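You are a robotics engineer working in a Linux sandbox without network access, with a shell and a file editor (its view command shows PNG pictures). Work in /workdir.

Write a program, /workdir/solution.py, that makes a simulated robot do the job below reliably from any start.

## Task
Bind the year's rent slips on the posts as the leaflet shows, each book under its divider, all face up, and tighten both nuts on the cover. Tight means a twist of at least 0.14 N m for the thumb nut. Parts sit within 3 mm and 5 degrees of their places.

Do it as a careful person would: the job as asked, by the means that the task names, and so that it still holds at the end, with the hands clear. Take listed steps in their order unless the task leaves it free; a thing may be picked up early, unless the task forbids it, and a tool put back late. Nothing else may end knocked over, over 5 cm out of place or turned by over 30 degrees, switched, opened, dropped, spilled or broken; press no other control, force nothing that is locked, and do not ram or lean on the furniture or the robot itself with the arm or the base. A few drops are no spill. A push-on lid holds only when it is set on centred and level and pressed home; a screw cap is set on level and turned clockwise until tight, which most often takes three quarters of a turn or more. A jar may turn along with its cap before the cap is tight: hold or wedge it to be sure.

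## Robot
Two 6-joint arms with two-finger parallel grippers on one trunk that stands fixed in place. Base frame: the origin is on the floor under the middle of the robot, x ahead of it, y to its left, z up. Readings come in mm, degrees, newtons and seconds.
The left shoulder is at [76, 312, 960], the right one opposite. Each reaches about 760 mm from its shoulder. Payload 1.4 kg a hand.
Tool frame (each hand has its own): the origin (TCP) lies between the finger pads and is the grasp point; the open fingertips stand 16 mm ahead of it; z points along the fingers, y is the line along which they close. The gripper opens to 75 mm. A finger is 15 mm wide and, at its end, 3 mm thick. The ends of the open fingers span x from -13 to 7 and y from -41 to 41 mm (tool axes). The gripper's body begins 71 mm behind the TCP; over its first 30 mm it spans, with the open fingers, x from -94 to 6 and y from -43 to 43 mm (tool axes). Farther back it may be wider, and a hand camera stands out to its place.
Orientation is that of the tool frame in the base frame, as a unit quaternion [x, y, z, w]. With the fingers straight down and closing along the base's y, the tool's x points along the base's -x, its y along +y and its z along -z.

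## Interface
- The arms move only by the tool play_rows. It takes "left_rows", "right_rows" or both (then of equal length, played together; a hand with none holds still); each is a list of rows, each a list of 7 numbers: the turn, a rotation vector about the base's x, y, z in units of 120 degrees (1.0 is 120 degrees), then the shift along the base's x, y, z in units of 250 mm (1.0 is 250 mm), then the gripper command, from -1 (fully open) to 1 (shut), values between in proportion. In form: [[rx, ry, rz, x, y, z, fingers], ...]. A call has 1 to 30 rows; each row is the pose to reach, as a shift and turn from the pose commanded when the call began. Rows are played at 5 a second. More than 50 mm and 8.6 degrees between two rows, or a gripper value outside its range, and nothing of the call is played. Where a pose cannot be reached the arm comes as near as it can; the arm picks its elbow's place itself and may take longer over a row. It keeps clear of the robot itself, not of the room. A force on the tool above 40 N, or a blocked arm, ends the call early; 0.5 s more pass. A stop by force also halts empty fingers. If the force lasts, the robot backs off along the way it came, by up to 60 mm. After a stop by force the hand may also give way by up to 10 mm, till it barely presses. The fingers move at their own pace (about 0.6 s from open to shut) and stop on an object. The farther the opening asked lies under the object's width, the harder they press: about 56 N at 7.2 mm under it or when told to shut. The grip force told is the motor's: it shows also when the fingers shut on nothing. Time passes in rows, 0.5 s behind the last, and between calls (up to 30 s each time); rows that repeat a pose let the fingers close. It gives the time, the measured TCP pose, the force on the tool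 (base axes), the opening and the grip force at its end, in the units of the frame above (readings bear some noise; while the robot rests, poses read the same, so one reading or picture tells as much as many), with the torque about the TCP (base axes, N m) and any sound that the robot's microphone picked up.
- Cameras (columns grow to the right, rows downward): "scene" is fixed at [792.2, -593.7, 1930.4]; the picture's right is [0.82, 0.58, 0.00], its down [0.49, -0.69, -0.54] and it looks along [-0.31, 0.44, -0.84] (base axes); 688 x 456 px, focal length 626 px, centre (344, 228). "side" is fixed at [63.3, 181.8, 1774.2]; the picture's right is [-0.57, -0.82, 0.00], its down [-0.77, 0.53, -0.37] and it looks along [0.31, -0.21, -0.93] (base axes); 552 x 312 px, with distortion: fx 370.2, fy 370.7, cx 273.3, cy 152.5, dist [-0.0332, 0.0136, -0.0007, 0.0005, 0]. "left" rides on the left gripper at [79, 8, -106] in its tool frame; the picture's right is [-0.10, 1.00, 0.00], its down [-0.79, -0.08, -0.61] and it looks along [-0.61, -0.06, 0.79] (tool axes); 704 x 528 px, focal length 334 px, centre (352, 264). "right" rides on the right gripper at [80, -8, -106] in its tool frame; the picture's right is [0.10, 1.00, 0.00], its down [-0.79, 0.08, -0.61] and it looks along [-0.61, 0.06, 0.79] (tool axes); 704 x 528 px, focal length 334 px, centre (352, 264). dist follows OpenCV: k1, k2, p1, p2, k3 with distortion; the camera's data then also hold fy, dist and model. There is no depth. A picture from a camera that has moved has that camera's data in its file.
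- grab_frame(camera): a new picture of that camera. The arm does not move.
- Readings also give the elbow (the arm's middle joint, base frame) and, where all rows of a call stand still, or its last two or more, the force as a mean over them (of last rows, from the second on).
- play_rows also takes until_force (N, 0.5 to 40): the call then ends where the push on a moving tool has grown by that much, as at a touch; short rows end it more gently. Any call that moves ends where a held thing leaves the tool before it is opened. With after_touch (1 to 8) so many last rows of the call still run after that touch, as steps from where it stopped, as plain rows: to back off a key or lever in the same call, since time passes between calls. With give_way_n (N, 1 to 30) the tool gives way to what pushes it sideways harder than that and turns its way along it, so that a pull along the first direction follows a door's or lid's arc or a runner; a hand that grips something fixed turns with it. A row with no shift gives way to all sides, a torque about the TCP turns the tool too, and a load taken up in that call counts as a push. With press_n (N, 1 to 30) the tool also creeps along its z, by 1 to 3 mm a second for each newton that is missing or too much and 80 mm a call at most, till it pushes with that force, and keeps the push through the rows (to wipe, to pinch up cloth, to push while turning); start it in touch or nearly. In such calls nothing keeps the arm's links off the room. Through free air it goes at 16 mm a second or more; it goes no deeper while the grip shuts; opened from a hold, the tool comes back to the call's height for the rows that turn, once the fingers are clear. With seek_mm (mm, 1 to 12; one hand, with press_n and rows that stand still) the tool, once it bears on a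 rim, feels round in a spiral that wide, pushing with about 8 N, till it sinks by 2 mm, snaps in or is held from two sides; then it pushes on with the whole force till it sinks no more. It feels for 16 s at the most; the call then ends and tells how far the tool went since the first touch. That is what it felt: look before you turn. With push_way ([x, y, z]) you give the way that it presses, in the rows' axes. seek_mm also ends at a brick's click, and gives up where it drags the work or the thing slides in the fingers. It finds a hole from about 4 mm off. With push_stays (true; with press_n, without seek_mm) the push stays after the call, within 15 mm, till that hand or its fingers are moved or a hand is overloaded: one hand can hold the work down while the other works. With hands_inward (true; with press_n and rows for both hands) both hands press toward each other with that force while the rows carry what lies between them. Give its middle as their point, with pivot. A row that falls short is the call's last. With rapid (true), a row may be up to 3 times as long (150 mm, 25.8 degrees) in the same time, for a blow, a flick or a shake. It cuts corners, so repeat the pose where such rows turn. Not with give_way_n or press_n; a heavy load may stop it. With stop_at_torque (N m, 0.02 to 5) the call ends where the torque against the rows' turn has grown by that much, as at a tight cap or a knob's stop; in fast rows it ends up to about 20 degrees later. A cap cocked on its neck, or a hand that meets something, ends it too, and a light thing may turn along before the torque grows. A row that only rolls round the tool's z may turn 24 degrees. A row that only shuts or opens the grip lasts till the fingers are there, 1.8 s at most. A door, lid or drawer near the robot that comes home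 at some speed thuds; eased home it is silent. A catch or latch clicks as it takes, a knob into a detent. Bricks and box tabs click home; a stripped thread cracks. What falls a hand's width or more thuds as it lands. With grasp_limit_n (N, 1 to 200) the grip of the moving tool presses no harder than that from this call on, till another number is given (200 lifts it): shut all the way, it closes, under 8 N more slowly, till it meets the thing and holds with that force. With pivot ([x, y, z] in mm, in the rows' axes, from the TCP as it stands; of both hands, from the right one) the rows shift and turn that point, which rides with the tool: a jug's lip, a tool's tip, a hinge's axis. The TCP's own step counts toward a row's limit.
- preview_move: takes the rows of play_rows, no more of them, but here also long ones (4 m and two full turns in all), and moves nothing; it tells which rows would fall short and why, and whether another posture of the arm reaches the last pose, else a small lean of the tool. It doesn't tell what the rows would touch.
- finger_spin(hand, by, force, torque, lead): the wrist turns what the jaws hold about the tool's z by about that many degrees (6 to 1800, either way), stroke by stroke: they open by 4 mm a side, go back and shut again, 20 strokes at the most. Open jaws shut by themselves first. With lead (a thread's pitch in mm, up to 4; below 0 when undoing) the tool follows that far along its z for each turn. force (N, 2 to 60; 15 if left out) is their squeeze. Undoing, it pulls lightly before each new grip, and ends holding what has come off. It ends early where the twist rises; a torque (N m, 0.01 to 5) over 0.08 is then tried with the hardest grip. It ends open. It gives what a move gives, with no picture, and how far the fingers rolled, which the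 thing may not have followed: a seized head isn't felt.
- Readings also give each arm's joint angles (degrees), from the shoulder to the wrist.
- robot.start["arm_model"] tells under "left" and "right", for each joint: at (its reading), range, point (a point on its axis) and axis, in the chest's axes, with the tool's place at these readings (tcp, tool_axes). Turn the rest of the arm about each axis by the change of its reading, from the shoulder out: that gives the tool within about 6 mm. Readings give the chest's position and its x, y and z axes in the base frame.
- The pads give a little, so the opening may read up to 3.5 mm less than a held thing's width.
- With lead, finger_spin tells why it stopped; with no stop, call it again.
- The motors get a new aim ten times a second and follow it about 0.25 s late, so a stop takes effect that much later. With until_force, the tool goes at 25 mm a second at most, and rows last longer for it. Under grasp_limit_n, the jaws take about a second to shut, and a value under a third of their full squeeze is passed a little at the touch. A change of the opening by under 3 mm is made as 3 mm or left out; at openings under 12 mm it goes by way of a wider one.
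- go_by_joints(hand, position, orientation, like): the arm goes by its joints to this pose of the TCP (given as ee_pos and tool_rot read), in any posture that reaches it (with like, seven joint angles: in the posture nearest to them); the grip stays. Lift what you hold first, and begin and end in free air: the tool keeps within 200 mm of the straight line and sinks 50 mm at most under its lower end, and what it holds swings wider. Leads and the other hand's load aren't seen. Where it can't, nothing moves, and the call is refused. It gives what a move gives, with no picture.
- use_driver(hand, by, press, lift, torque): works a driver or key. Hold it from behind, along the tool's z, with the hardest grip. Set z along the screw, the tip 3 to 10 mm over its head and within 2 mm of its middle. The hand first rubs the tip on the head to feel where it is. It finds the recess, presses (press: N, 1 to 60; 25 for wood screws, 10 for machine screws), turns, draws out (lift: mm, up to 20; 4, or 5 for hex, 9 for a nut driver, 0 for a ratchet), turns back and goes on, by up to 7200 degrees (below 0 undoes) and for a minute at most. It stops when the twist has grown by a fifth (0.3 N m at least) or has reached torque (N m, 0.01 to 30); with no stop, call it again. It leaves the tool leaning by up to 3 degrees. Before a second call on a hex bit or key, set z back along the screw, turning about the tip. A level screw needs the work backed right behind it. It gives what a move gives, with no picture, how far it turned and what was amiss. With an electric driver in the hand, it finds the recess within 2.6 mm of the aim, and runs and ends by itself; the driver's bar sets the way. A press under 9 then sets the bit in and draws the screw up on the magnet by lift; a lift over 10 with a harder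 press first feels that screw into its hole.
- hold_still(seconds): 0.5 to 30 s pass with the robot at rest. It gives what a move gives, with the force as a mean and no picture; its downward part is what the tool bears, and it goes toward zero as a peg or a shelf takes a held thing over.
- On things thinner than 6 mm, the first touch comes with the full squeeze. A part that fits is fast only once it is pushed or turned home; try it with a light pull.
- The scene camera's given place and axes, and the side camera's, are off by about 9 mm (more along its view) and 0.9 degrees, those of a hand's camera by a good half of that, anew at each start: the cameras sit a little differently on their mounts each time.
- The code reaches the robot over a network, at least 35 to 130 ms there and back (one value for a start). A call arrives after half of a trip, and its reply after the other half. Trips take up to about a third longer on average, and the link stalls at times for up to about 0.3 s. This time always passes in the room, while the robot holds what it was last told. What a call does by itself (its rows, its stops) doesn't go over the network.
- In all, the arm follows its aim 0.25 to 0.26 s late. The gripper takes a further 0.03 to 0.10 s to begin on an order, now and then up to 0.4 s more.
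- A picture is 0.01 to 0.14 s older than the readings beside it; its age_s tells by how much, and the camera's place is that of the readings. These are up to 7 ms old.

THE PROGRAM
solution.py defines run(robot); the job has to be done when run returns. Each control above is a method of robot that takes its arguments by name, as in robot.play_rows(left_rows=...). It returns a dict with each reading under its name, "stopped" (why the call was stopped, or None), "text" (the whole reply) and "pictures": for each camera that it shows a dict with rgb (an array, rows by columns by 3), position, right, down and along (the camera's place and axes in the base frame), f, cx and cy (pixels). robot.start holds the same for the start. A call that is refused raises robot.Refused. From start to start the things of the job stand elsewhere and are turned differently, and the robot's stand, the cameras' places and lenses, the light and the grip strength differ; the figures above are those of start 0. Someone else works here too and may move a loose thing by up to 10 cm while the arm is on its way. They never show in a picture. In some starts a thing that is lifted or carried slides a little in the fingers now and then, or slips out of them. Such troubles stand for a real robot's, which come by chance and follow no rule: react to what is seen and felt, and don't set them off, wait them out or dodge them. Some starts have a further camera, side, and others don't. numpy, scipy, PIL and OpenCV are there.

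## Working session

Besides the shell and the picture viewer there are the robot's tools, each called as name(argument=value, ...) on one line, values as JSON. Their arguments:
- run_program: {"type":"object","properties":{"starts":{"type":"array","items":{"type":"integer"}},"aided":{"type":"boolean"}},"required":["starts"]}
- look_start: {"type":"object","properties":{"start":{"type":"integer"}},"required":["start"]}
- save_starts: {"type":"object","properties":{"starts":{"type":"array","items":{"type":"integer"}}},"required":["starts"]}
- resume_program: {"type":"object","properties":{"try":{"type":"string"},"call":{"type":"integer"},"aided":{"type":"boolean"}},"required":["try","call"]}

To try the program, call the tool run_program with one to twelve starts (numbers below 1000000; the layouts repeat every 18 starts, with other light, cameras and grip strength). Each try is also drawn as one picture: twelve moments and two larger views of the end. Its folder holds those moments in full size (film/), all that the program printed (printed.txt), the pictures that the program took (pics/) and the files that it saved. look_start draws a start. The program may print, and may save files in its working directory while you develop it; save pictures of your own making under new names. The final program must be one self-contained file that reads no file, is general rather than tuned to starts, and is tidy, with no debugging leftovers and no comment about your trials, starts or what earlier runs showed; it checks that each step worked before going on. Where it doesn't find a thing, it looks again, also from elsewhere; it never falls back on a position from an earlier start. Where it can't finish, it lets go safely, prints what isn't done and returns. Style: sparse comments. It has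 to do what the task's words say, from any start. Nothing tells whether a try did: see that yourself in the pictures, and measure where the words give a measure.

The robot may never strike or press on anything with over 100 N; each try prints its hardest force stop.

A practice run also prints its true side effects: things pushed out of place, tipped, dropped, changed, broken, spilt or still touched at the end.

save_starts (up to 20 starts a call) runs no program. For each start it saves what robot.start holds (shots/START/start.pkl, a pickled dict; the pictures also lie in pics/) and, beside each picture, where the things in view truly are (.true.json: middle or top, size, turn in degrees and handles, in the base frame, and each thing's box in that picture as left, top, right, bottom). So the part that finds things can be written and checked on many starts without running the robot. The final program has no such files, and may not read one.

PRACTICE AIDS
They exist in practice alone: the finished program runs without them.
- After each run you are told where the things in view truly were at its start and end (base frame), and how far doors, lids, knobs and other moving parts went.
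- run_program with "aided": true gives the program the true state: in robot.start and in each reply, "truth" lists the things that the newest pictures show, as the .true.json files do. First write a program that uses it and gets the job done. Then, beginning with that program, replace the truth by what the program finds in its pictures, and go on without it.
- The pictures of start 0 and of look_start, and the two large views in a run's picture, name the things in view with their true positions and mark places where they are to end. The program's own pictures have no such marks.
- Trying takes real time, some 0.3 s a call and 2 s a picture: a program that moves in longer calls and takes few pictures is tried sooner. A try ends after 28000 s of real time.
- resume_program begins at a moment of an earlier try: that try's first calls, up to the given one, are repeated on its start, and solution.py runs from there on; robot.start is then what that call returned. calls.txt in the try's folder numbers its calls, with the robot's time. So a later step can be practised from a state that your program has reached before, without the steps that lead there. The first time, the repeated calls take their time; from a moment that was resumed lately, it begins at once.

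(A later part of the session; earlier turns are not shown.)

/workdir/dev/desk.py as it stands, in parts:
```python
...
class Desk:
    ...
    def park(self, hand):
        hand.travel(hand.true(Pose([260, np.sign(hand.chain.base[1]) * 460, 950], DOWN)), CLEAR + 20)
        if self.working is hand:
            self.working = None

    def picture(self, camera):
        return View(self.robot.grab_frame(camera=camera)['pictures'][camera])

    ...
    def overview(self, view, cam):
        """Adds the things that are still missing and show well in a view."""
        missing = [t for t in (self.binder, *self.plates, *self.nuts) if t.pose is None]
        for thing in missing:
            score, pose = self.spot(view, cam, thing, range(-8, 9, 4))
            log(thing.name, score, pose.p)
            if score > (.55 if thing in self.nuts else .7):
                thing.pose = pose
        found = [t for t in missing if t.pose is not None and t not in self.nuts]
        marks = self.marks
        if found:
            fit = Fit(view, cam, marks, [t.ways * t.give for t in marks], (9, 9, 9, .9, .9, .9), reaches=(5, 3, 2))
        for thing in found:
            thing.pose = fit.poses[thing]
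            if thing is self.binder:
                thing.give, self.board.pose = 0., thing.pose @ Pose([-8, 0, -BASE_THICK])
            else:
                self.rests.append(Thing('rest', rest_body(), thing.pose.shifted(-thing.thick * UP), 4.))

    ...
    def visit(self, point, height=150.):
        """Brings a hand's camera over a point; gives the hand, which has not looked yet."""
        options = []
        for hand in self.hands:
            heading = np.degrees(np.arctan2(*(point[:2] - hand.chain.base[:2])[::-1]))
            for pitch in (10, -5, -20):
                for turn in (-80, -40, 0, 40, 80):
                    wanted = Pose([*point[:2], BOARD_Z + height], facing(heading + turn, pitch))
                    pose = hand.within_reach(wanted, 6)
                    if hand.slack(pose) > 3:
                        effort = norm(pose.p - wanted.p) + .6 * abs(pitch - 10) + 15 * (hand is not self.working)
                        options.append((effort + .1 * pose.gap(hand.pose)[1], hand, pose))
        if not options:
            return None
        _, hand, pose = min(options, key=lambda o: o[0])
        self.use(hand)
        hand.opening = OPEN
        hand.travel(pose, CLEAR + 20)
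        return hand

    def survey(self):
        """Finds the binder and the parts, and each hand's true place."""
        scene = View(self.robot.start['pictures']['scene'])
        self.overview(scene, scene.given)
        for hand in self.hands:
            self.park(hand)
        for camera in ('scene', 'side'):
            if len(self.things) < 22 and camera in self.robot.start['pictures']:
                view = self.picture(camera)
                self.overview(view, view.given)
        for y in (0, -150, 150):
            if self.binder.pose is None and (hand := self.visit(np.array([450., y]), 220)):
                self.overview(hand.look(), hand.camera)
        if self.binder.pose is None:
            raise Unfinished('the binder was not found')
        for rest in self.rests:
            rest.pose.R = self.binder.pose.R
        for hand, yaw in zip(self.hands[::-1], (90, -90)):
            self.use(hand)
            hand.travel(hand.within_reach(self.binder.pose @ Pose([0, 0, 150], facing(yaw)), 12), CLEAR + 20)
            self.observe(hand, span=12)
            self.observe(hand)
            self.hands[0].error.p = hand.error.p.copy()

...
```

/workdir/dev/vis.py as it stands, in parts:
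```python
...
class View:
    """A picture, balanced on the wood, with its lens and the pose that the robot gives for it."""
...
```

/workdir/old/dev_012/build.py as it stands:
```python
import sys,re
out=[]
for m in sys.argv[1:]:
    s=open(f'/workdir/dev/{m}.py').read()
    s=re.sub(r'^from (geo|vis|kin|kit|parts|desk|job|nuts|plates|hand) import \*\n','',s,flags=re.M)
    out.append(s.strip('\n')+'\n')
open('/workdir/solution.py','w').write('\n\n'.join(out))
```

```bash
        return self.hand.chain.inverse(self.line.shifted(z * UP))[0]

    def approach(self, z):
        back = self.q(20) - self.lead - .6 * np.sign(self.lead)
        way = [self.q(h) + self.lead for h in np.r_[19, np.linspace(15, z, 6)]]
        self.hand.run([self.q(max(self.z, 16)), back, back, self.q(21), *way])
        self.z = z

    def to(self, z, step=2.):
        """Goes on to height z; tells how far the hand stays above its aim."""
        lead = self.lead if z < self.z else self.lead * [1, -1, -1, -1, 1, 1]
        self.hand.run([self.q(h) + lead for h in np.linspace(self.z, z, int(abs(z - self.z) / step) + 2)[1:]])
        self.z = z
        return self.hand.read.p[2] - self.line.p[2] - z

    def look(self):
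        """How far the load's holes are from the entry."""
        self.desk.observe(self.hand)
        self.off = self.entry.inv @ self.hand.pose @ self.hand.held
        self.miss = self.off(self.holes) - self.holes
        log('z', round(self.z), self.miss.ravel(), rotvec(self.off.R))
        return self.miss

    def enter(self, sink):
        """Gets the holes over the posts by sink millimetres; after a miss it tries the likeliest spot that is left."""
        spots = grid(-3.5, 3.5, -3.5, 3.5, .25)[:, :2]

        def near(point, spread):
            return np.exp(-((spots - point) ** 2).sum(1) / (2 * spread ** 2))

        belief, toward = near(0, .9) + .1 * near(0, 2.), np.zeros(2)
        for attempt in range(20):
            self.approach(5)
            miss = self.look()
            turn = rotvec(self.off.R)
            centre = self.hand.as_read(self.hand.pose @ self.hand.held @ Pose(self.holes.mean(0))).p - self.z * UP
            if np.linalg.norm(miss[:, :2] - toward, axis=1).max() < 1. + .02 * attempt:
                self.to(self.z - miss[:, 2].max() - 7)
                if self.look()[:, 2].max() < -sink:
                    return
                belief *= 1 - .75 * near(miss[:, :2].mean(0), .8)
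                toward = spots[belief.argmax()]
                self.to(10, 4)
            shift = (miss.mean(0) - [*toward, 5]) * [1, 1, .6]
            gain = .7 if attempt else 1.
            self.line = self.line.turned(-gain * turn, centre).shifted(-gain * self.entry.R @ shift)
        raise Mishap(f'the {self.hand.load.name} did not go on')
E
cat > dev/plates.py <<'E'
from carry import *

DEPTH = {'book': 8., 'divider': 7., 'cover': 8.}


def plate_grasps(plate, rough):
    """Grasps across a plate's width, in its frame, easiest first; rough ones trade a firm seat for reach."""
    grasps = []
    for lean in (0, 3, 6, 9) if rough else (0, 3):
        for skew in range(-25, 26, 5) if rough else (0,):
            for pitch in range(-40, 21, 5):
                for along in (0, -14, 14):
                    effort = 5 * lean + 1.5 * abs(skew) + .4 * abs(pitch + 5) + 1.5 * max(-25 - pitch, 0) + .3 * abs(along)
                    grasps += [(effort, lean, flip + skew, pitch, along) for flip in (90, -90)]
    for effort, lean, yaw, pitch, along in sorted(grasps):
        yield effort, lean, tips_at([0, along, -DEPTH[plate.kind]], rot([0, -lean, 0]) @ facing(yaw, pitch))


def choose_grasp(desk, plate, start, goal, rough=False):
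    """The cost, hand and grasp that take a plate most easily from start to goal."""
    best = np.inf, None, None
    for effort, lean, grasp in plate_grasps(plate, rough):
        if effort > best[0]:
            break
        upright = grasp if rough else grasp.turned([0, lean, 0], [0, 0, 0])
        for hand in desk.hands:
            cost = effort + 3 * (hand is not desk.working) + 1.5 * strain(hand, start @ grasp, (start @ grasp).shifted(25 * UP))
            if cost < best[0]:
                ends = [(goal @ g).shifted(h * UP) for g in (grasp, upright) for h in ((0, 25) if rough else (-50, 25))]
                cost += (1.5 if rough else 7) * strain(hand, *ends)
            if cost < best[0]:
                lift = lift_to_clear(desk, plate, start @ grasp, DEPTH[plate.kind] - 2.2 - .45 * lean)
                if lift is not None and cost + 3 * lift < best[0]:
                    best = cost + 3 * lift, hand, grasp.shifted(lift * UP)
    return best


def plate_spots(desk, plate):
    """Places to lay a plate for a while: free rests, else the top of one that is still waiting."""
    beds = [r.pose for r in desk.free_rests if not desk.blocked(r.pose(grid(-36, 36, -66, 66)) + UP, plate)]
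    if len(beds) < 2:
        beds += [p.pose for p in desk.things if p in desk.plates and p not in desk.stack + [plate] and p.pose.tilt < 3]
    return [bed.shifted(plate.thick * UP) for bed in beds]


def entry_pose(desk, thing):
    return desk.binder.pose @ Pose([0, 0, POST_HEIGHT + thing.thick])


def plan_plate(desk, plate):
    """The hand and grasp for a plate, and where to lay it first if the posts cannot be reached with that grasp."""
    entry = entry_pose(desk, plate)
    best = *choose_grasp(desk, plate, plate.pose, entry), None
    if best[0] > 90:
        onward = sorted(((choose_grasp(desk, plate, s, entry)[0], s) for s in plate_spots(desk, plate)), key=lambda o: o[0])
        for later, spot in onward:
            if later + 40 < best[0]:
                cost, hand, grasp = choose_grasp(desk, plate, plate.pose, spot, True)
                best = min(best, (40 + later + .3 * cost, hand, grasp, spot), key=lambda b: b[0])
    if best[1] is None:
        raise Unfinished(f'the {plate.name} is out of reach')
    log(plate.name, best[0], best[1].name, pr(best[2]), best[3] and best[3].p)
    return best[1:]


def seat_pose(desk, plate):
    return desk.binder.pose @ Pose([0, 0, sum(p.thick for p in desk.stack) + plate.thick])


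def thread_plate(desk, hand, plate):
    """Threads the held plate on the posts, lowers it and lets it drop the last bit."""
    way = Descent(desk, hand, entry_pose(desk, plate), HOLES)
    way.enter(1.5)
    seat = seat_pose(desk, plate)
    tips = hand.held.inv(np.concatenate([TIPS + [0, side * HALF[0], 0] for side in (-1, 1)]))[:, 2].min()
    stop = seat.p[2] - way.entry.p[2] + max(-tips - plate.thick, 0) + 1.5
    for _ in range(6):
        goal, lag = way.z - way.miss[:, 2].mean() + stop, 0
        while way.z > goal and lag < 9:
            lag = way.to(max(way.z - 16, goal), 2.5)
        if way.look()[:, 2].mean() < stop + 3.5:
            break
        if lag > 9:
            way.to(way.z + lag + 3)
            way.line = way.line.shifted(-2 * unit(way.miss.mean(0) * [1, 1, 0]))
            way.look()
    hand.release()
    plate.pose, plate.give, plate.ways = seat, 1., FLAT
    hand.rise(CLEAR + 10)


def seated(desk, hand, plate):
    """Checks that the plate lies flat on top of the stack, and adds it to the stack if so."""
    seat = seat_pose(desk, plate)
    plate.pose, plate.give, plate.ways = seat, 1., plate.askew
    desk.stack.append(plate)
    fit = desk.observe(hand, [plate])
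    off = np.linalg.norm(plate.pose(plate.corners) - seat(plate.corners), axis=1).max()
    log('placed', plate.name, fit and fit.support(plate), pr(seat.inv @ plate.pose), off)
    if fit and fit.support(plate)[1] > .6 and off < 4:
        plate.pose, plate.ways = Pose([*plate.pose.p[:2], seat.p[2]], rz(plate.pose.yaw)), FLAT
        return True
    desk.stack.pop()
    plate.pose = None
    return False


def stack_plate(desk, plate):
    """One attempt to get a plate on the stack, or a step nearer to it."""
    if plate.pose is None:
        desk.locate(plate)
        if norm(plate.pose.p - seat_pose(desk, plate).p) < 4:
            return seated(desk, desk.working, plate)
    hand, grasp, spot = plan_plate(desk, plate)
    if not pick(desk, hand, plate, grasp):
        return False
    if spot is not None:
        put_down(desk, hand, spot)
        return False
    thread_plate(desk, hand, plate)
    return seated(desk, hand, plate)
E
cat > dev/nuts.py <<'E'
from plates import *

TIGHT = .36
SLIDES_ON = 4.5


def nut_grasp(pose, yaw, pitch):
    """The tool's pose with the fingertips a little past the middle of the disc of a nut at pose."""
    return tips_at(pose([0, 0, -Nut.disc / 2]) - 3 * UP, facing(yaw, pitch))


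def stroke(hand, top, pitch):
    """The first and last yaw of the longest clockwise turn that a hand can make round a nut."""
    heading = np.degrees(np.arctan2(*(top.p[:2] - hand.chain.base[:2])[::-1]))
    best, run = [], []
    for yaw in heading + np.arange(120, -121, -6):
        pose = nut_grasp(top, yaw, pitch)
        fits = hand.slack(pose) > 7 and hand.slack(pose.shifted(12 * UP)) > 5
        run = run + [yaw] if fits else []
        best = max(best, run, key=len)
    return (best[0], best[-1]) if best else (0., 0.)


def turner(desk, top):
    """The hand and pitch that turn a nut at this place best."""
    def worth(option):
        first, last = stroke(option[0], top, option[1])
        return min(first - last, 200) - 2.5 * abs(option[1] + 15) + 10 * (option[0] is desk.working)
    return max(((hand, pitch) for hand in desk.hands for pitch in range(-15, -36, -5)), key=worth)


def nut_spots(desk, nut):
    """Free places on the board, nearest to the robot first."""
    spots = [desk.board.pose @ Pose([x, y, nut.thick]) for x in (-108, -54, 0) for y in (157, -157, 79, -79, 235, -235)]
    return [s for s in spots if not desk.blocked(s(grid(-24, 24, -24, 24)) - 10 * UP, nut)]


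def plan_nut(desk, nut, goal, rough=False):
    """The cost, hand and grasp that take a flat nut to goal, and the nut's pose there."""
    best = np.inf, None, None, None
    for hand in desk.hands:
        heading = np.degrees(np.arctan2(*(goal.p[:2] - hand.chain.base[:2])[::-1]))
        for pitch in range(-40, 11, 5):
            effort = .6 * abs(pitch + 12) + 1.5 * max(-25 - pitch, 0) + 5 * (hand is not desk.working)
            ends = [(strain(hand, pose, pose.shifted(25 * UP)) + abs(turn) / 90, heading + turn)
                    for turn in range(-90, 91, 15) for pose in [nut_grasp(goal, heading + turn, pitch)]]
            end, end_yaw = min(ends)
            effort += (1.5 if rough else 7) * end
            for yaw in range(-180, 180, 10) if effort < best[0] else ():
                pose = nut_grasp(nut.pose, yaw, pitch)
                cost = effort + 1.5 * strain(hand, pose, pose.shifted(25 * UP)) + abs(wrap(yaw - end_yaw)) / 30
                if cost < best[0] and lift_to_clear(desk, nut, pose, 0) is not None:
                    cost += 6 * sum(lift_to_clear(desk, nut, pose.shifted(d), 0) is None
                                    for d in ([4, 4, 0], [4, -4, 0], [-4, 4, 0], [-4, -4, 0]))
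                    end_pose = Pose(goal.p, rz(end_yaw - yaw + nut.pose.yaw))
                    best = min(best, (cost, hand, nut.pose.inv @ pose, end_pose), key=lambda b: b[0])
    return best


def set_nut(desk, nut, hole):
    """One attempt to get a nut on a post, or a step nearer to it."""
    if nut.pose is None:
        desk.locate(nut)
    entry = entry_pose(desk, nut) @ Pose(hole)
    cost, hand, grasp, goal = plan_nut(desk, nut, entry)
    direct = cost < 100
    if not direct:
        plans = [plan_nut(desk, nut, s, True) for s in nut_spots(desk, nut)[:6] if norm(s.p - nut.pose.p) > 30]
        cost, hand, grasp, goal = min(plans, key=lambda p: p[0], default=(0, None, None, None))
    if hand is None:
        raise Unfinished('a nut is out of reach')
    log('nut', cost, hand.name, pr(grasp), direct)
    if not pick(desk, hand, nut, grasp):
        return False
    if not direct:
        put_down(desk, hand, goal)
        return False
    way = Descent(desk, hand, goal, np.zeros((1, 3)))
    way.enter(2.5)
    hand.release()
    nut.pose, nut.give, nut.ways = entry.shifted(-SLIDES_ON * UP), 1., np.array([.1, .1, .3, 0, 0, 0])
    hand.glide(hand.pose.shifted(18 * UP), step=8)
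    return True


class Wrench:
    """Turns a nut on its post, stroke by stroke."""

    def __init__(self, desk, nut):
        self.desk, self.nut = desk, nut
        self.hand, self.pitch = turner(desk, nut.pose)
        self.first, self.last = stroke(self.hand, nut.pose, self.pitch)
        self.yaw, self.trim = self.first - 24, np.zeros(3)
        log('wrench', self.hand.name, self.pitch, self.first, self.last)
        if self.first - self.last < 40:
            raise Unfinished('a post is out of reach')
        arrived = desk.working is self.hand and norm(self.hand.pose.p - nut.pose.p) < 40
        desk.use(self.hand)
        self.hand.opening = nut.opening
        self.hand.travel(self.pose(self.yaw, 14), nut.pose.p[2] + 18 if arrived else CLEAR + 10)
        desk.observe(self.hand, span=0 if arrived else 3)

    def pose(self, yaw, height=0.):
        return nut_grasp(self.nut.pose, yaw, self.pitch).shifted(self.trim + height * UP)

    @property
    def gap(self):
        """How far the nut still is from the cover."""
        return self.nut.pose.p[2] - self.nut.thick - self.desk.stack[-1].pose.p[2]

    def take(self):
        """Swings back with open fingers and grips the nut anew."""
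        hand, nut = self.hand, self.nut
        for attempt in range(6):
            yaws = np.linspace(self.yaw, self.first - 8, int((self.first - self.yaw) / 20) + 2)
            poses = [self.pose(yaw, 9) for yaw in yaws] + [self.pose(self.first - 1.2 * h, h) for h in (5, 3, 1.5, 0)]
            hand.follow([hand.joints(p) for p in poses], rapid=True)
            before = hand.error
            fit = self.desk.observe(hand, [nut])
            if fit and fit.support(nut)[1] < .4:
                nut.pose = None
                raise Mishap('a nut came off its post')
            goal = nut_grasp(nut.pose, self.first, self.pitch)
            off = hand.pose.p - goal.p
            across = (off * [1, 1, 0]) @ goal.R[:, :2]
            log('take', across, off[2], self.gap, fit and fit.support(nut), self.trim)
            self.trim -= .7 * (off - hand.error.p + before.p)
            self.yaw = self.first - 24
            if (np.abs(across) < [2.5, 2 + .3 * attempt]).all() and abs(off[2]) < 2.5:
                self.yaw, self.start = self.first, hand.pose.shifted(-across[1] * goal.R[:, 1])
                return
        raise Mishap('the fingers did not get round a nut')

    def turn(self, to, step, **options):
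        """Turns on to a yaw; gives the twist that is then felt."""
        yaws = np.linspace(self.yaw, to, int((self.yaw - to) / step) + 2)[1:]
        poses = [self.start.turned([0, 0, yaw - self.first], self.nut.pose.p).shifted((yaw - self.first) / 360 * UP)
                 for yaw in yaws]
        self.hand.follow([self.hand.joints(p) for p in poses], **options)
        self.yaw = self.first + wrap((self.hand.pose @ self.start.inv).yaw + 150) - 150
        log('turn', self.yaw, self.hand.gap, self.hand.reply[self.hand.name + '_torque'], self.hand.reply[self.hand.name + '_wrist_force'])
        return self.hand.reply[self.hand.name + '_torque'][2]

    def run_down(self):
        """One light stroke; tells whether it met resistance."""
        self.take()
        self.hand.grip(0, grasp_limit_n=20)
        self.turn(self.last, 12, rapid=True, stop_at_torque=.15)
        stopped = self.hand.reply['stopped']
        self.hand.grip(self.nut.opening)
        self.nut.pose = self.nut.pose.shifted(-min((self.first - self.yaw) / 360, max(self.gap, 0)) * UP)
        return bool(stopped)

    def snug(self):
        """Turns in small steps with a hard grip; tells whether the twist showed the nut to be tight."""
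        self.take()
        self.hand.grip(0, grasp_limit_n=45)
        twists = [0.]
        while min(twists[-2:]) < TIGHT and self.yaw > max(self.last, self.first - 70) + 6 and self.hand.gap > 15:
            twists.append(self.turn(self.yaw - 6, 3))
        self.hand.grip(self.nut.opening)
        return min(twists[-2:]) >= TIGHT and self.gap < 1.5


def tighten(desk, nut):
    wrench = Wrench(desk, nut)
    for _ in range(int(8 * 360 / (wrench.first - wrench.last)) + 3):
        if wrench.run_down() and wrench.gap < 2 and wrench.snug():
            wrench.hand.rise(CLEAR + 10)
            return True
    raise Mishap('a nut did not come tight')
E
cat > dev/job.py <<'E'
from nuts import *


def free_hands(desk):
    """Lays down what a hand still holds, and takes the hand up."""
    hand = desk.working
    if hand is None:
        return
    load = hand.load
    if load is not None and hand.gap > load.width - 12:
        spots = (plate_spots if load in desk.plates else nut_spots)(desk, load)
        spots = [s if load in desk.plates else Pose(s.p, rz((hand.pose @ hand.held).yaw)) for s in spots]
        spot = min(spots, key=lambda s: strain(hand, s @ hand.held.inv) + norm(s.p - hand.pose.p) / 100, default=None)
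        if spot is not None:
            try:
                return put_down(desk, hand, spot)
            except Mishap:
                pass
    if hand.load is not None:
        hand.load.pose = None
        hand.release()
    elif hand.opening == 0:
        hand.grip(min(hand.gap + 15, OPEN))
    hand.rise(CLEAR + 10)


def persist(desk, step, *args):
    """Repeats a step until it reports success."""
    for _ in range(10):
        try:
            if step(desk, *args):
                return
        except Mishap as mishap:
            print(f'Trying again: {mishap}.')
            free_hands(desk)
    raise Unfinished('a step kept failing')


def fasten(desk, nut, hole):
    post = desk.binder.pose(hole)
    if nut.pose is None or norm(nut.pose.p[:2] - post[:2]) > 3:
        if not set_nut(desk, nut, hole):
            return False
    return tighten(desk, nut)


def run(robot):
    robot = trace('robot', robot)
    desk, tight = trace('desk', Desk(robot)), 0
    try:
        if desk.binder.pose is None:
            desk.survey()
        for plate in desk.plates[len(desk.stack):]:
            persist(desk, stack_plate, plate)
            trace('save', desk)
        for nut, hole in zip(desk.nuts, HOLES):
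            persist(desk, fasten, nut, hole)
            tight += 1
            trace('save', desk)
    except (Unfinished, robot.Refused) as why:
        left = [f'stacking the {p.name}' for p in desk.plates[len(desk.stack):]] + [f'tightening {2 - tight} of the nuts']
        print(f'Stopped: {why}. Not done: {", ".join(left)}.')
        free_hands(desk)
    if desk.working is not None:
        desk.park(desk.working)
E
cat > dev/dbg.py <<'E'
import pickle,sys,io,glob
np.set_printoptions(precision=1,suppress=True,linewidth=200,sign=' ')
CALLS=[0]; SEEN={}; RESUME=None; TRUTH=[None]
def pr(p): return '%s%s'%(p.p,rotvec(p.R))
class Proxy:
    def __init__(self,robot): self._r=robot; self.start=robot.start; self.Refused=robot.Refused
    def __getattr__(self,n):
        f=getattr(self._r,n)
        def g(**k):
            CALLS[0]+=1; r=f(**k); SEEN['t']=r.get('time',SEEN.get('t'))
            if r.get('truth'): TRUTH[0]=r['truth']
            t=r['text']; i=t.find('sound')
            if i>=0: log('SOUND',t[i:i+60].split('\n')[0])
            return r
        return g
class _P(pickle.Pickler):
    def persistent_id(self,o):
        if isinstance(o,Proxy): return 'robot'
        if isinstance(o,(View,Fit)): return 'none'
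        if isinstance(o,type) and globals().get(o.__name__) is o and o.__module__==__name__: return 'class:'+o.__name__
def save(obj,name):
    with open(name+'.pkl','wb') as f: _P(f).dump((CALLS[0],obj))
def restore(robot,run,name):
    class U(pickle.Unpickler):
        def persistent_load(self,i): return robot if i=='robot' else None if i=='none' else globals()[i[6:]]
    CALLS[0],obj=U(open(glob.glob('/workdir/runs/%s*/%s.pkl'%(run,name))[0],'rb')).load()
    return obj
def trace(tag,x):
    if tag=='robot': SEEN['robot']=Proxy(x); return SEEN['robot']
    if tag=='desk' and RESUME: return restore(SEEN['robot'],*RESUME)
    if tag=='save': save(x,'at%03d'%CALLS[0]); log('SAVED t=%.0f'%SEEN['t'])
    SEEN[tag]=x; return x
def snap(view,fits):
    im=np.clip(view.img,0,255).astype('u1')[...,::-1].copy()
    im[view.hidden>0]=(im[view.hidden>0]*.85+np.array([25,0,0])).astype('u1')
    for f in fits:
      if f is not None and len(f.points):
        for (u,v),g in zip(view.pixel(f.cam.inv(f.points)),f.good): cv2.circle(im,(int(u*8),int(v*8)),6,(255,255,0) if g else (255,0,255),-1,cv2.LINE_AA,3)
    cv2.imwrite('d%03d.jpg'%CALLS[0],im)
_observe=Desk.observe
def observe(self,hand,*a,**k):
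    SEEN['inhand']=None
    r=_observe(self,hand,*a,**k); f,g=SEEN['fit'],SEEN['inhand']; snap(hand.view,(f,g)); save(self,'state%03d'%CALLS[0])
    log('  see n=%d sh=%.2f err=%s'%(f.count,f.share,pr(hand.error)),'' if g is None else 'held %.2f %s'%(g.share,pr(hand.held)))
    return r
Desk.observe=observe
def log(*a):
    with open('log.txt','a') as f: print(CALLS[0],*['%.2f'%x if isinstance(x,float) else '(%d %.2f)'%x if isinstance(x,tuple) else x for x in a],file=f)
E
cat > dev/build.py <<'E'
import sys,re
args=sys.argv[1:]; final='final' in args
resume=[a for a in args if ':' in a]; extra=[a for a in args if ':' not in a and a!='final']
out=[]
for m in 'geo kin vis parts hand desk carry plates nuts job'.split()+([] if final else ['dbg'])+extra:
    s=open(f'/workdir/dev/{m}.py').read()
    s=re.sub(r'^from (geo|vis|kin|kit|parts|desk|job|nuts|plates|hand|carry) import \*\n','',s,flags=re.M)
    out.append(s.strip('\n')+'\n')
s='\n\n'.join(out)
if resume: s=s.replace('RESUME=None','RESUME=%r'%(resume[0].split(':'),))
open('/workdir/solution.py','w').write(s)
E
python3 dev/build.py
cat > dev/t21.py <<'E'
from ld import *
import time
os.chdir('/tmp')
S.log=lambda *a: L.append(a)
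class R: pass
for s in [int(a) for a in sys.argv[1:]] or range(36):
    L=[]; r=R(); r.start=pickle.load(open(f'/workdir/shots/{s}/start.pkl','rb'))
    t=time.time(); d=Desk(r); v=View(r.start['pictures']['scene']); d.overview(v,v.given)
    T=json.load(open(f'/workdir/shots/{s}/pics/000_scene.true.json'))['things']
    c=[t for t in T if 'cover' in t['name']]; N=[np.array(t['centre'])[:2]-np.array(c[0]['centre'][:2])+[104,70] for t in T if 'nut' in t['name']] if c else []
    print(s,len(d.things),[(round(l[1],2),round(min([norm(l[2][:2]-d.binder.pose.p[:2]-n) for n in N]+[999]))) for l in L if l[0]=='nut' and d.binder.pose],[l[0] for l in L if l[1]<.7 and l[0]!='nut'],round(time.time()-t,1))
E
python3 dev/t21.py
```

```text
0 22 [(0.86, 3), (0.8, 3)] [] 0.9
1 20 [(0.93, 5), (0.93, 5)] ['yellow divider'] 0.9
2 22 [(0.93, 3), (0.91, 1)] [] 0.9
3 22 [(0.95, 4), (0.93, 3)] [] 0.9
4 22 [(0.93, 1), (0.92, 3)] [] 0.9
5 22 [(0.72, 1), (0.63, 22)] [] 0.9
6 22 [(0.89, 1), (0.86, 2)] [] 0.9
7 22 [(0.95, 4), (0.92, 3)] [] 0.9
8 21 [(0.91, 3), (0.46, 7)] [] 0.9
9 22 [(0.93, 3), (0.91, 2)] [] 0.9
10 22 [(0.94, 2), (0.94, 3)] [] 0.9
11 22 [(0.95, 1), (0.92, 2)] [] 0.9
12 20 [(0.93, 1), (0.92, 1)] ['blue divider'] 0.9
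13 18 [(0.95, 1), (0.72, 7)] ['green divider', 'red book'] 0.9
14 22 [(0.94, 1), (0.94, 3)] [] 0.9
15 20 [(0.93, 2), (0.91, 2)] ['red divider'] 0.9
16 22 [(0.91, 1), (0.91, 2)] [] 0.9
17 21 [(0.89, 1), (0.47, 8)] [] 0.9
18 18 [(0.95, 2), (0.82, 3)] ['yellow book', 'blue divider'] 0.9
19 22 [(0.93, 1), (0.93, 2)] [] 0.9
20 22 [(0.95, 1), (0.88, 1)] [] 0.9
21 18 [(0.94, 2), (0.93, 1)] ['blue divider', 'red divider'] 1.0
22 22 [(0.91, 2), (0.88, 3)] [] 0.9
23 22 [(0.93, 2), (0.71, 14)] [] 1.0
24 22 [(0.88, 3), (0.88, 9)] [] 0.9
25 22 [(0.89, 1), (0.89, 2)] [] 0.9
26 21 [(0.89, 4), (0.54, 12)] [] 0.9
27 22 [(0.87, 4), (0.86, 1)] [] 0.9
28 20 [(0.94, 1), (0.93, 1)] ['red divider'] 0.9
29 22 [(0.9, 6), (0.87, 4)] [] 0.9
30 22 [(0.93, 1), (0.93, 2)] [] 1.0
31 22 [(0.93, 2), (0.92, 1)] [] 1.0
32 20 [(0.92, 7), (0.92, 8)] ['yellow divider'] 0.9
33 22 [(0.93, 4), (0.87, 2)] [] 0.9
34 18 [(0.95, 5), (0.91, 1)] ['yellow book', 'blue divider'] 0.9
35 16 [(0.93, 2), (0.78, 333)] ['yellow book', 'blue divider', 'red divider'] 0.8
```

```bash
cd /workdir; python3 - <<'E'
s=open('dev/desk.py').read()
s=s.replace('''        scene = View(self.robot.start['pictures']['scene'])
        self.overview(scene, scene.given)
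        for hand in self.hands:
            self.park(hand)
        for camera in ('scene', 'side'):
            if len(self.things) < 22 and camera in self.robot.start['pictures']:
                view = self.picture(camera)
                self.overview(view, view.given)
''','''        for hand in self.hands:
            self.park(hand)
        for view in (self.picture('scene'), View(self.robot.start['pictures']['scene'])):
            self.overview(view, view.given)
''')
s=s.replace("score > (.55 if","score > (.45 if")
open('dev/desk.py','w').write(s)
E
python3 dev/build.py
```

```text
(no output)
```

run_program(starts=[0])

```text
start 0: the program ran to its end; ended at 769 s after 434 calls; force stops 0; side effects: none; picture: runs/018_start0/film.png
truly, at the start (base frame, mm): yellow slip book middle [537.0, 275.0, 757.0], turned -88.0 degrees; yellow divider middle [321.0, -200.0, 754.0], turned -91.0 degrees; green slip book middle [321.0, 119.0, 757.0], turned -92.0 degrees; green divider middle [537.0, -200.0, 754.0], turned -88.0 degrees; blue slip book middle [321.0, -39.0, 757.0], turned -89.0 degrees; blue divider middle [429.0, 270.0, 754.0], turned -92.0 degrees; red slip book middle [429.0, -195.0, 757.0], turned -91.0 degrees; red divider middle [321.0, 270.0, 754.0], turned -89.0 degrees; binder cover middle [541.0, 110.0, 755.0], turned -90.0 degrees; thumb nut middle [571.0, -93.0, 751.0], turned -5.0 degrees; thumb nut middle [391.0, -60.0, 751.0], turned 53.0 degrees
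truly, at the end (base frame, mm): yellow slip book middle [437.0, 40.0, 755.0], turned -90.0 degrees; yellow divider middle [437.0, 35.0, 760.0], turned -91.0 degrees; green slip book middle [437.0, 41.0, 766.0], turned -91.0 degrees; green divider middle [437.0, 35.0, 771.0], turned -91.0 degrees; blue slip book middle [437.0, 41.0, 777.0], turned -91.0 degrees; blue divider middle [437.0, 35.0, 782.0], turned -91.0 degrees; red slip book middle [437.0, 41.0, 788.0], turned -91.0 degrees; red divider middle [437.0, 36.0, 793.0], turned -91.0 degrees; binder cover middle [437.0, 40.0, 797.0], turned -90.0 degrees; thumb nut middle [453.0, 0.0, 806.0], turned -16.0 degrees; thumb nut middle [453.0, 80.0, 806.0], turned 24.0 degrees
```

```bash
cd /workdir; grep -v ' see ' runs/018_start0/log.txt | cut -c1-150 | awk '/SAVED/{n++} n>=8' | head -120; cat runs/018_start0/printed.txt
```

```text
220 SAVED t=322
220 cover 19.08 left [ 0.   4.2  7.3][ 119.3 -119.3   15.7] None
222 over cover (180 1.00) [-1.   0.1  0. ]
224 over cover (177 0.98) [-0.   1.8  0. ]
226 pick cover [-1.7  0.8] -1.17 False
233 z 5 [-1.6  0.6  3.2 -1.5  0.6  3.4] [ 0.2  0.3 -0.1]
235 z 5 [-0.9  0.5  4.1 -0.7  0.5  4. ] [-0.1  0.1 -0.1]
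237 z 5 [ 0.  -0.4  4.   0.4 -0.4  4.1] [ 0.1  0.  -0.2]
239 z -6 [ 0.1 -0.8 -5.6  0.4 -0.8 -5.6] [ 0.  -0.2 -0.2]
241 z -8 [-0.3 -0.7 -7.5  0.  -0.7 -7.5] [ 0.  -0.2 -0.2]
244 placed cover (180 1.00) [ 0.3 -0.6 -0.5][-0.   0.7  0.2] 1.03
244 SAVED t=350
244 nut 22.24 right [-5.3 -3.1  9.4][-40.3 150.3   8.9] True
247 over nut (64 1.00) [ 1.2 -0.7  0. ]
249 over nut (64 1.00) [ 0.9 -0.9  0. ]
251 pick nut [ 1.6  0.3] -1.62 False
255 AIM [ 0.4 -1.4  1.  -1.3  0.6  0.3]
259 z 5 [-0.3 -3.5  2.3] [-0.5  0.5  0. ]
261 z 5 [-1.7  1.   3.8] [-0.2  0.1  0.1]
263 z 5 [ 1.2 -0.7  5.3] [-0.1 -0.5 -0.2]
265 z 5 [-0.5  0.1  5.2] [-0.  -0.1 -0.1]
267 z -7 [ 0.7  0.4 -4. ] [-0.3  0.2 -0.1]
269 wrench right -15 149.09 -66.91
273 take [ 0.1  0.7] -1.39 5.37 (62 0.97) [ 0.  0.  0.]
275 turn -66.41 20.50 [0.01, 0.01, 0.02] [-2.1, -2.5, 0.6]
278 take [ 0.6  1.9] 0.55 4.64 (60 0.94) [-0.6  0.9  1.5]
280 turn -66.40 21.10 [0.02, -0.06, 0.1] [-4.8, -4.7, 0.1]
283 take [-0.7 -2. ] 0.35 4.11 (63 0.98) [ 0.1  1.5  1. ]
285 take [-0.6  0.4] -1.10 3.99 (64 1.00) [-0.7  0.6  0.5]
287 turn -66.63 21.10 [0.01, -0.1, 0.09] [1.2, -1.0, -0.3]
290 take [ 1.  -0.6] 1.93 3.51 (62 0.97) [-0.1  0.6  1.4]
292 turn -66.76 20.00 [0.03, -0.12, 0.05] [-3.1, -2.8, 0.5]
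295 take [-0.2 -0.8] 0.93 2.96 (63 0.98) [-1.1  0.8  0. ]
297 turn -66.81 20.20 [0.01, -0.03, 0.1] [-4.3, -4.0, 0.4]
300 take [ 0.5 -0.1] 0.99 2.20 (60 0.94) [-1.5  0.3 -0.7]
302 turn -66.49 20.80 [0.0, -0.13, 0.09] [-7.4, -6.6, -1.0]
305 take [-1.3  1.5] -2.23 1.26 (62 0.97) [-1.4  0.3 -1.2]
307 turn -66.44 21.10 [0.04, -0.05, 0.11] [-2.4, -2.0, 0.2]
310 take [ 0.3 -1. ] 0.80 0.59 (60 0.94) [-0.1  1.   0.1]
312 turn -66.55 19.70 [0.05, -0.09, 0.1] [-9.2, -7.9, 0.1]
315 take [-0.2  1.4] -1.85 0.08 (63 0.98) [-0.7  0.4 -0.5]
317 turn -66.64 20.00 [0.01, 0.0, 0.07] [-7.3, -6.8, 0.2]
320 take [ 0.5  0.7] 0.25 -0.63 (58 0.91) [-0.   1.3  0.9]
322 turn -65.78 20.80 [-0.01, 0.07, 0.2] [0.9, 0.4, -0.7]
325 take [ 0.3 -1.7] 1.59 -1.03 (58 0.91) [-0.3  1.6  0.6]
327 STOP time: 544.3

327 turn 111.62 19.70 [-0.05, -0.01, -0.09] [-3.5, -2.9, 0.2]
330 take [ 1.9 -0.1] -0.88 -1.08 (58 0.91) [-1.   0.6 -0.6]
332 turn 145.05 20.20 [0.03, 0.02, 0.26] [8.3, 5.1, 1.2]
333 turn 141.29 20.20 [-0.06, 0.04, 0.32] [-3.9, -1.8, 0.5]
334 turn 137.58 20.20 [-0.12, 0.03, 0.37] [9.3, 6.7, 0.2]
335 turn 134.30 20.20 [0.02, -0.11, 0.36] [4.4, 2.7, 0.0]
337 SAVED t=557
337 nut 18.40 left [-3.2  1.8  9.4][ 42.8 159.8  -5.6] True
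339 AIM [ 0.3  0.2  1.6 -0.8  0.5  0.4]
341 over nut (64 1.00) [ 0.1 -0.1  0. ]
343 over nut (64 1.00) [-0.1 -0.1  0. ]
345 pick nut [ 2.  2.] -1.61 False
352 z 5 [-1.2  4.4  3.9] [ 0.5  0.4  0.3]
354 z 5 [ 0.1 -1.8  4.3] [-0.1  0.1  0.1]
356 z 5 [ 0.6  0.   4.4] [ 0.4  0.1  0.2]
358 z -6 [ 1.3 -1.1 -5.1] [ 0.3  0.4  0. ]
360 wrench left -15 82.34 -133.66
364 take [ 2.7 -2.1] 0.87 5.26 (63 0.98) [ 0.  0.  0.]
366 take [-0.4  1.9] -1.16 4.83 (62 0.97) [-0.8  1.2 -0.5]
368 turn -133.67 19.70 [0.04, -0.01, 0.1] [-3.3, -0.4, 0.0]
371 take [-0.9 -1.3] 0.06 4.30 (64 1.00) [ 0.   0.6 -0.1]
373 turn -133.66 20.00 [-0.08, -0.04, 0.13] [-6.0, 1.2, 0.1]
376 take [ 0.2  0.7] -1.92 3.63 (63 0.98) [-0.4  0.4  0. ]
378 turn -133.78 20.80 [-0.08, -0.1, 0.05] [-7.3, 2.7, -0.7]
381 take [-0.2  0.3] -0.38 2.96 (63 0.98) [ 0.3  0.9  1.2]
383 turn -133.26 21.10 [-0.08, -0.03, 0.05] [-5.8, 1.3, 0.6]
386 take [-0.9  0. ] 0.35 2.25 (63 0.98) [ 0.5  0.4  1.4]
388 turn -133.30 20.50 [-0.03, 0.03, 0.06] [-4.6, 1.4, -0.1]
391 take [ 0.8 -0. ] 0.59 1.64 (61 0.95) [ 0.6  0.2  1.2]
393 turn -133.39 20.00 [-0.05, 0.03, 0.1] [-4.9, 2.1, 0.8]
396 take [ 0.2  0.2] -0.31 1.09 (63 0.98) [ 0.8  0.5  0.8]
398 turn -133.35 20.00 [0.07, 0.02, 0.07] [-7.1, 2.2, 1.3]
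401 take [ 0.8 -0.3] 1.09 0.45 (63 0.98) [ 1.   1.2  1.1]
403 turn -133.17 20.80 [0.0, 0.04, 0.08] [-3.5, 1.3, 0.5]
406 take [-0.7  0.6] -0.98 -0.19 (63 0.98) [ 0.7  1.6  0.2]
408 turn -133.49 21.10 [-0.1, -0.12, 0.04] [-8.4, 2.3, -0.4]
411 take [-0.3 -1. ] 0.19 -0.79 (58 0.91) [ 1.2  0.9  0.9]
413 turn -133.51 20.00 [-0.05, -0.05, 0.04] [-2.6, 1.4, 0.6]
416 take [ 0.2  0.4] 0.63 -1.40 (58 0.91) [ 0.7  1.   0.8]
418 STOP time: 745.6

418 turn 58.14 20.20 [-0.02, -0.02, -0.03] [-3.0, 0.8, -0.7]
421 take [-0.1 -0.1] 0.01 -1.35 (59 0.92) [ 0.7  1.1  0.3]
423 turn 77.85 20.80 [-0.05, -0.05, 0.19] [5.2, -3.4, 0.6]
424 turn 73.18 20.50 [0.03, 0.04, 0.16] [6.5, -4.6, 1.5]
425 turn 67.70 20.00 [-0.03, -0.09, 0.05] [4.1, -3.7, 0.2]
426 turn 63.10 19.40 [-0.04, -0.04, 0.23] [1.1, -0.8, 0.1]
427 turn 59.04 19.40 [0.06, 0.04, 0.27] [5.8, -3.0, -0.1]
428 turn 54.89 19.40 [0.1, 0.1, 0.31] [6.3, -4.3, 0.5]
429 turn 51.27 19.40 [0.02, -0.12, 0.34] [4.4, -2.4, -0.4]
430 turn 48.07 19.40 [0.06, -0.07, 0.46] [1.9, -1.3, -0.1]
431 turn 44.69 19.40 [-0.03, -0.1, 0.4] [3.8, -1.8, 0.4]
433 SAVED t=764
```

View /workdir/runs/018_start0/film.png

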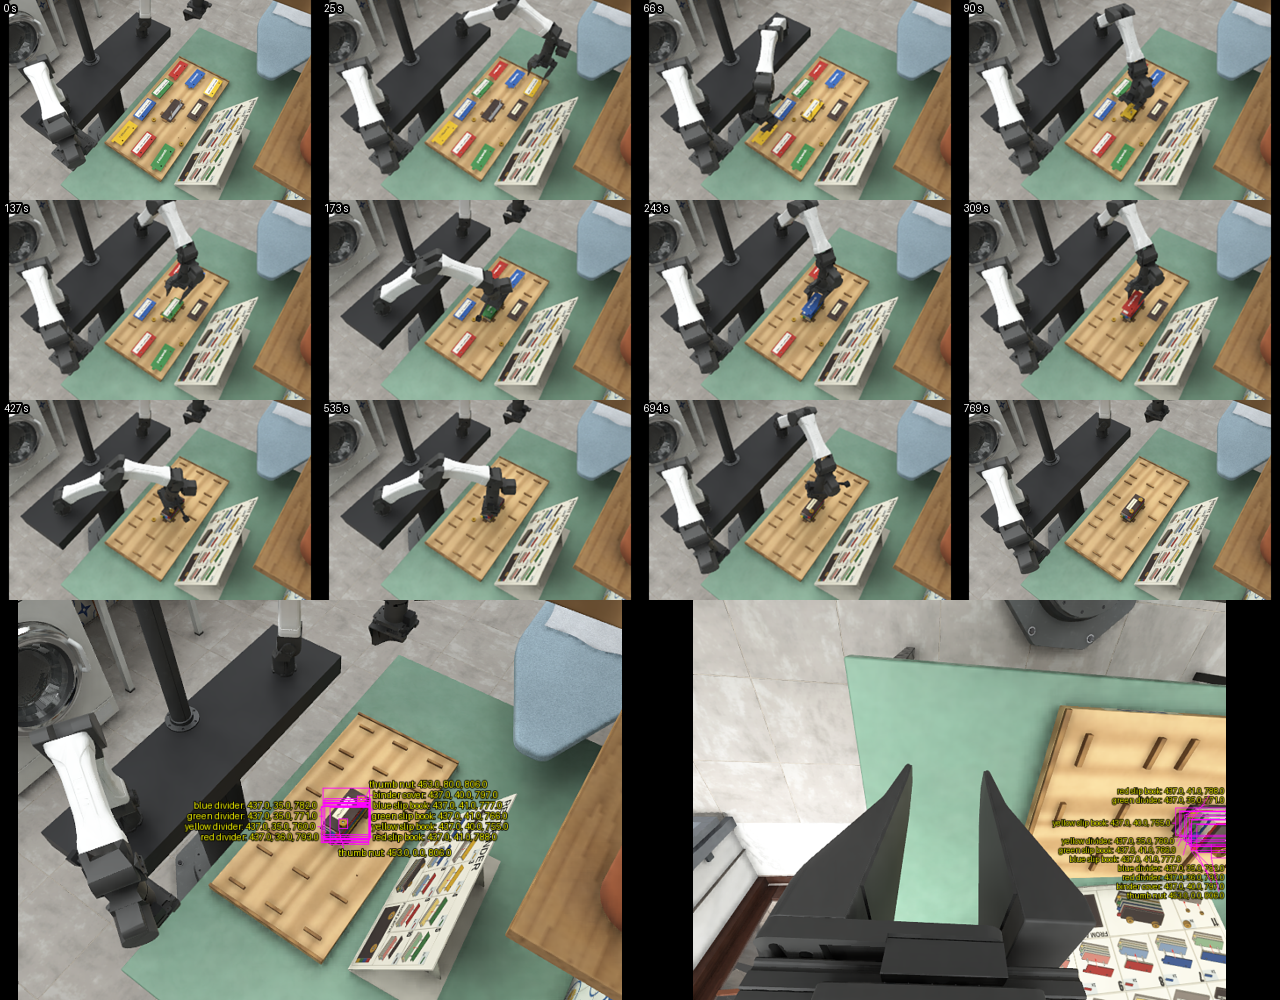

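```bash
cd /workdir; ls; wc -l dev/*.py; cat dev/build.py
```

```text
dev
old
pics
runs
shots
solution.py
start0
    11 dev/build.py
   146 dev/carry.py
    24 dev/cls0.py
    48 dev/dbg.py
   216 dev/desk.py
     5 dev/dm.py
    30 dev/e1.py
    38 dev/e2.py
    47 dev/e3.py
    43 dev/e4.py
    14 dev/e5.py
    11 dev/e6.py
    34 dev/e7.py
    46 dev/e8.py
    17 dev/e9.py
    75 dev/geo.py
   206 dev/hand.py
    65 dev/job.py
    57 dev/kin.py
    21 dev/kit.py
    26 dev/ld.py
    21 dev/mont.py
   171 dev/nuts.py
   133 dev/parts.py
   121 dev/plates.py
    23 dev/t1.py
    28 dev/t10.py
     8 dev/t11.py
    28 dev/t12.py
    23 dev/t13.py
    15 dev/t14.py
    19 dev/t15.py
     9 dev/t16.py
     8 dev/t17.py
    22 dev/t18.py
    16 dev/t19.py
    19 dev/t2.py
    30 dev/t20.py
    11 dev/t21.py
    37 dev/t3.py
    14 dev/t4.py
    12 dev/t5.py
    16 dev/t6.py
    81 dev/t7.py
    20 dev/t8.py
    59 dev/t9.py
   263 dev/vis.py
   231 dev/vis_old.py
    16 dev/x.py
  2634 total
import sys,re
args=sys.argv[1:]; final='final' in args
resume=[a for a in args if ':' in a]; extra=[a for a in args if ':' not in a and a!='final']
out=[]
for m in 'geo kin vis parts hand desk carry plates nuts job'.split()+([] if final else ['dbg'])+extra:
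    s=open(f'/workdir/dev/{m}.py').read()
    s=re.sub(r'^from (geo|vis|kin|kit|parts|desk|job|nuts|plates|hand|carry) import \*\n','',s,flags=re.M)
    out.append(s.strip('\n')+'\n')
s='\n\n'.join(out)
if resume: s=s.replace('RESUME=None','RESUME=%r'%(resume[0].split(':'),))
open('/workdir/solution.py','w').write(s)
```

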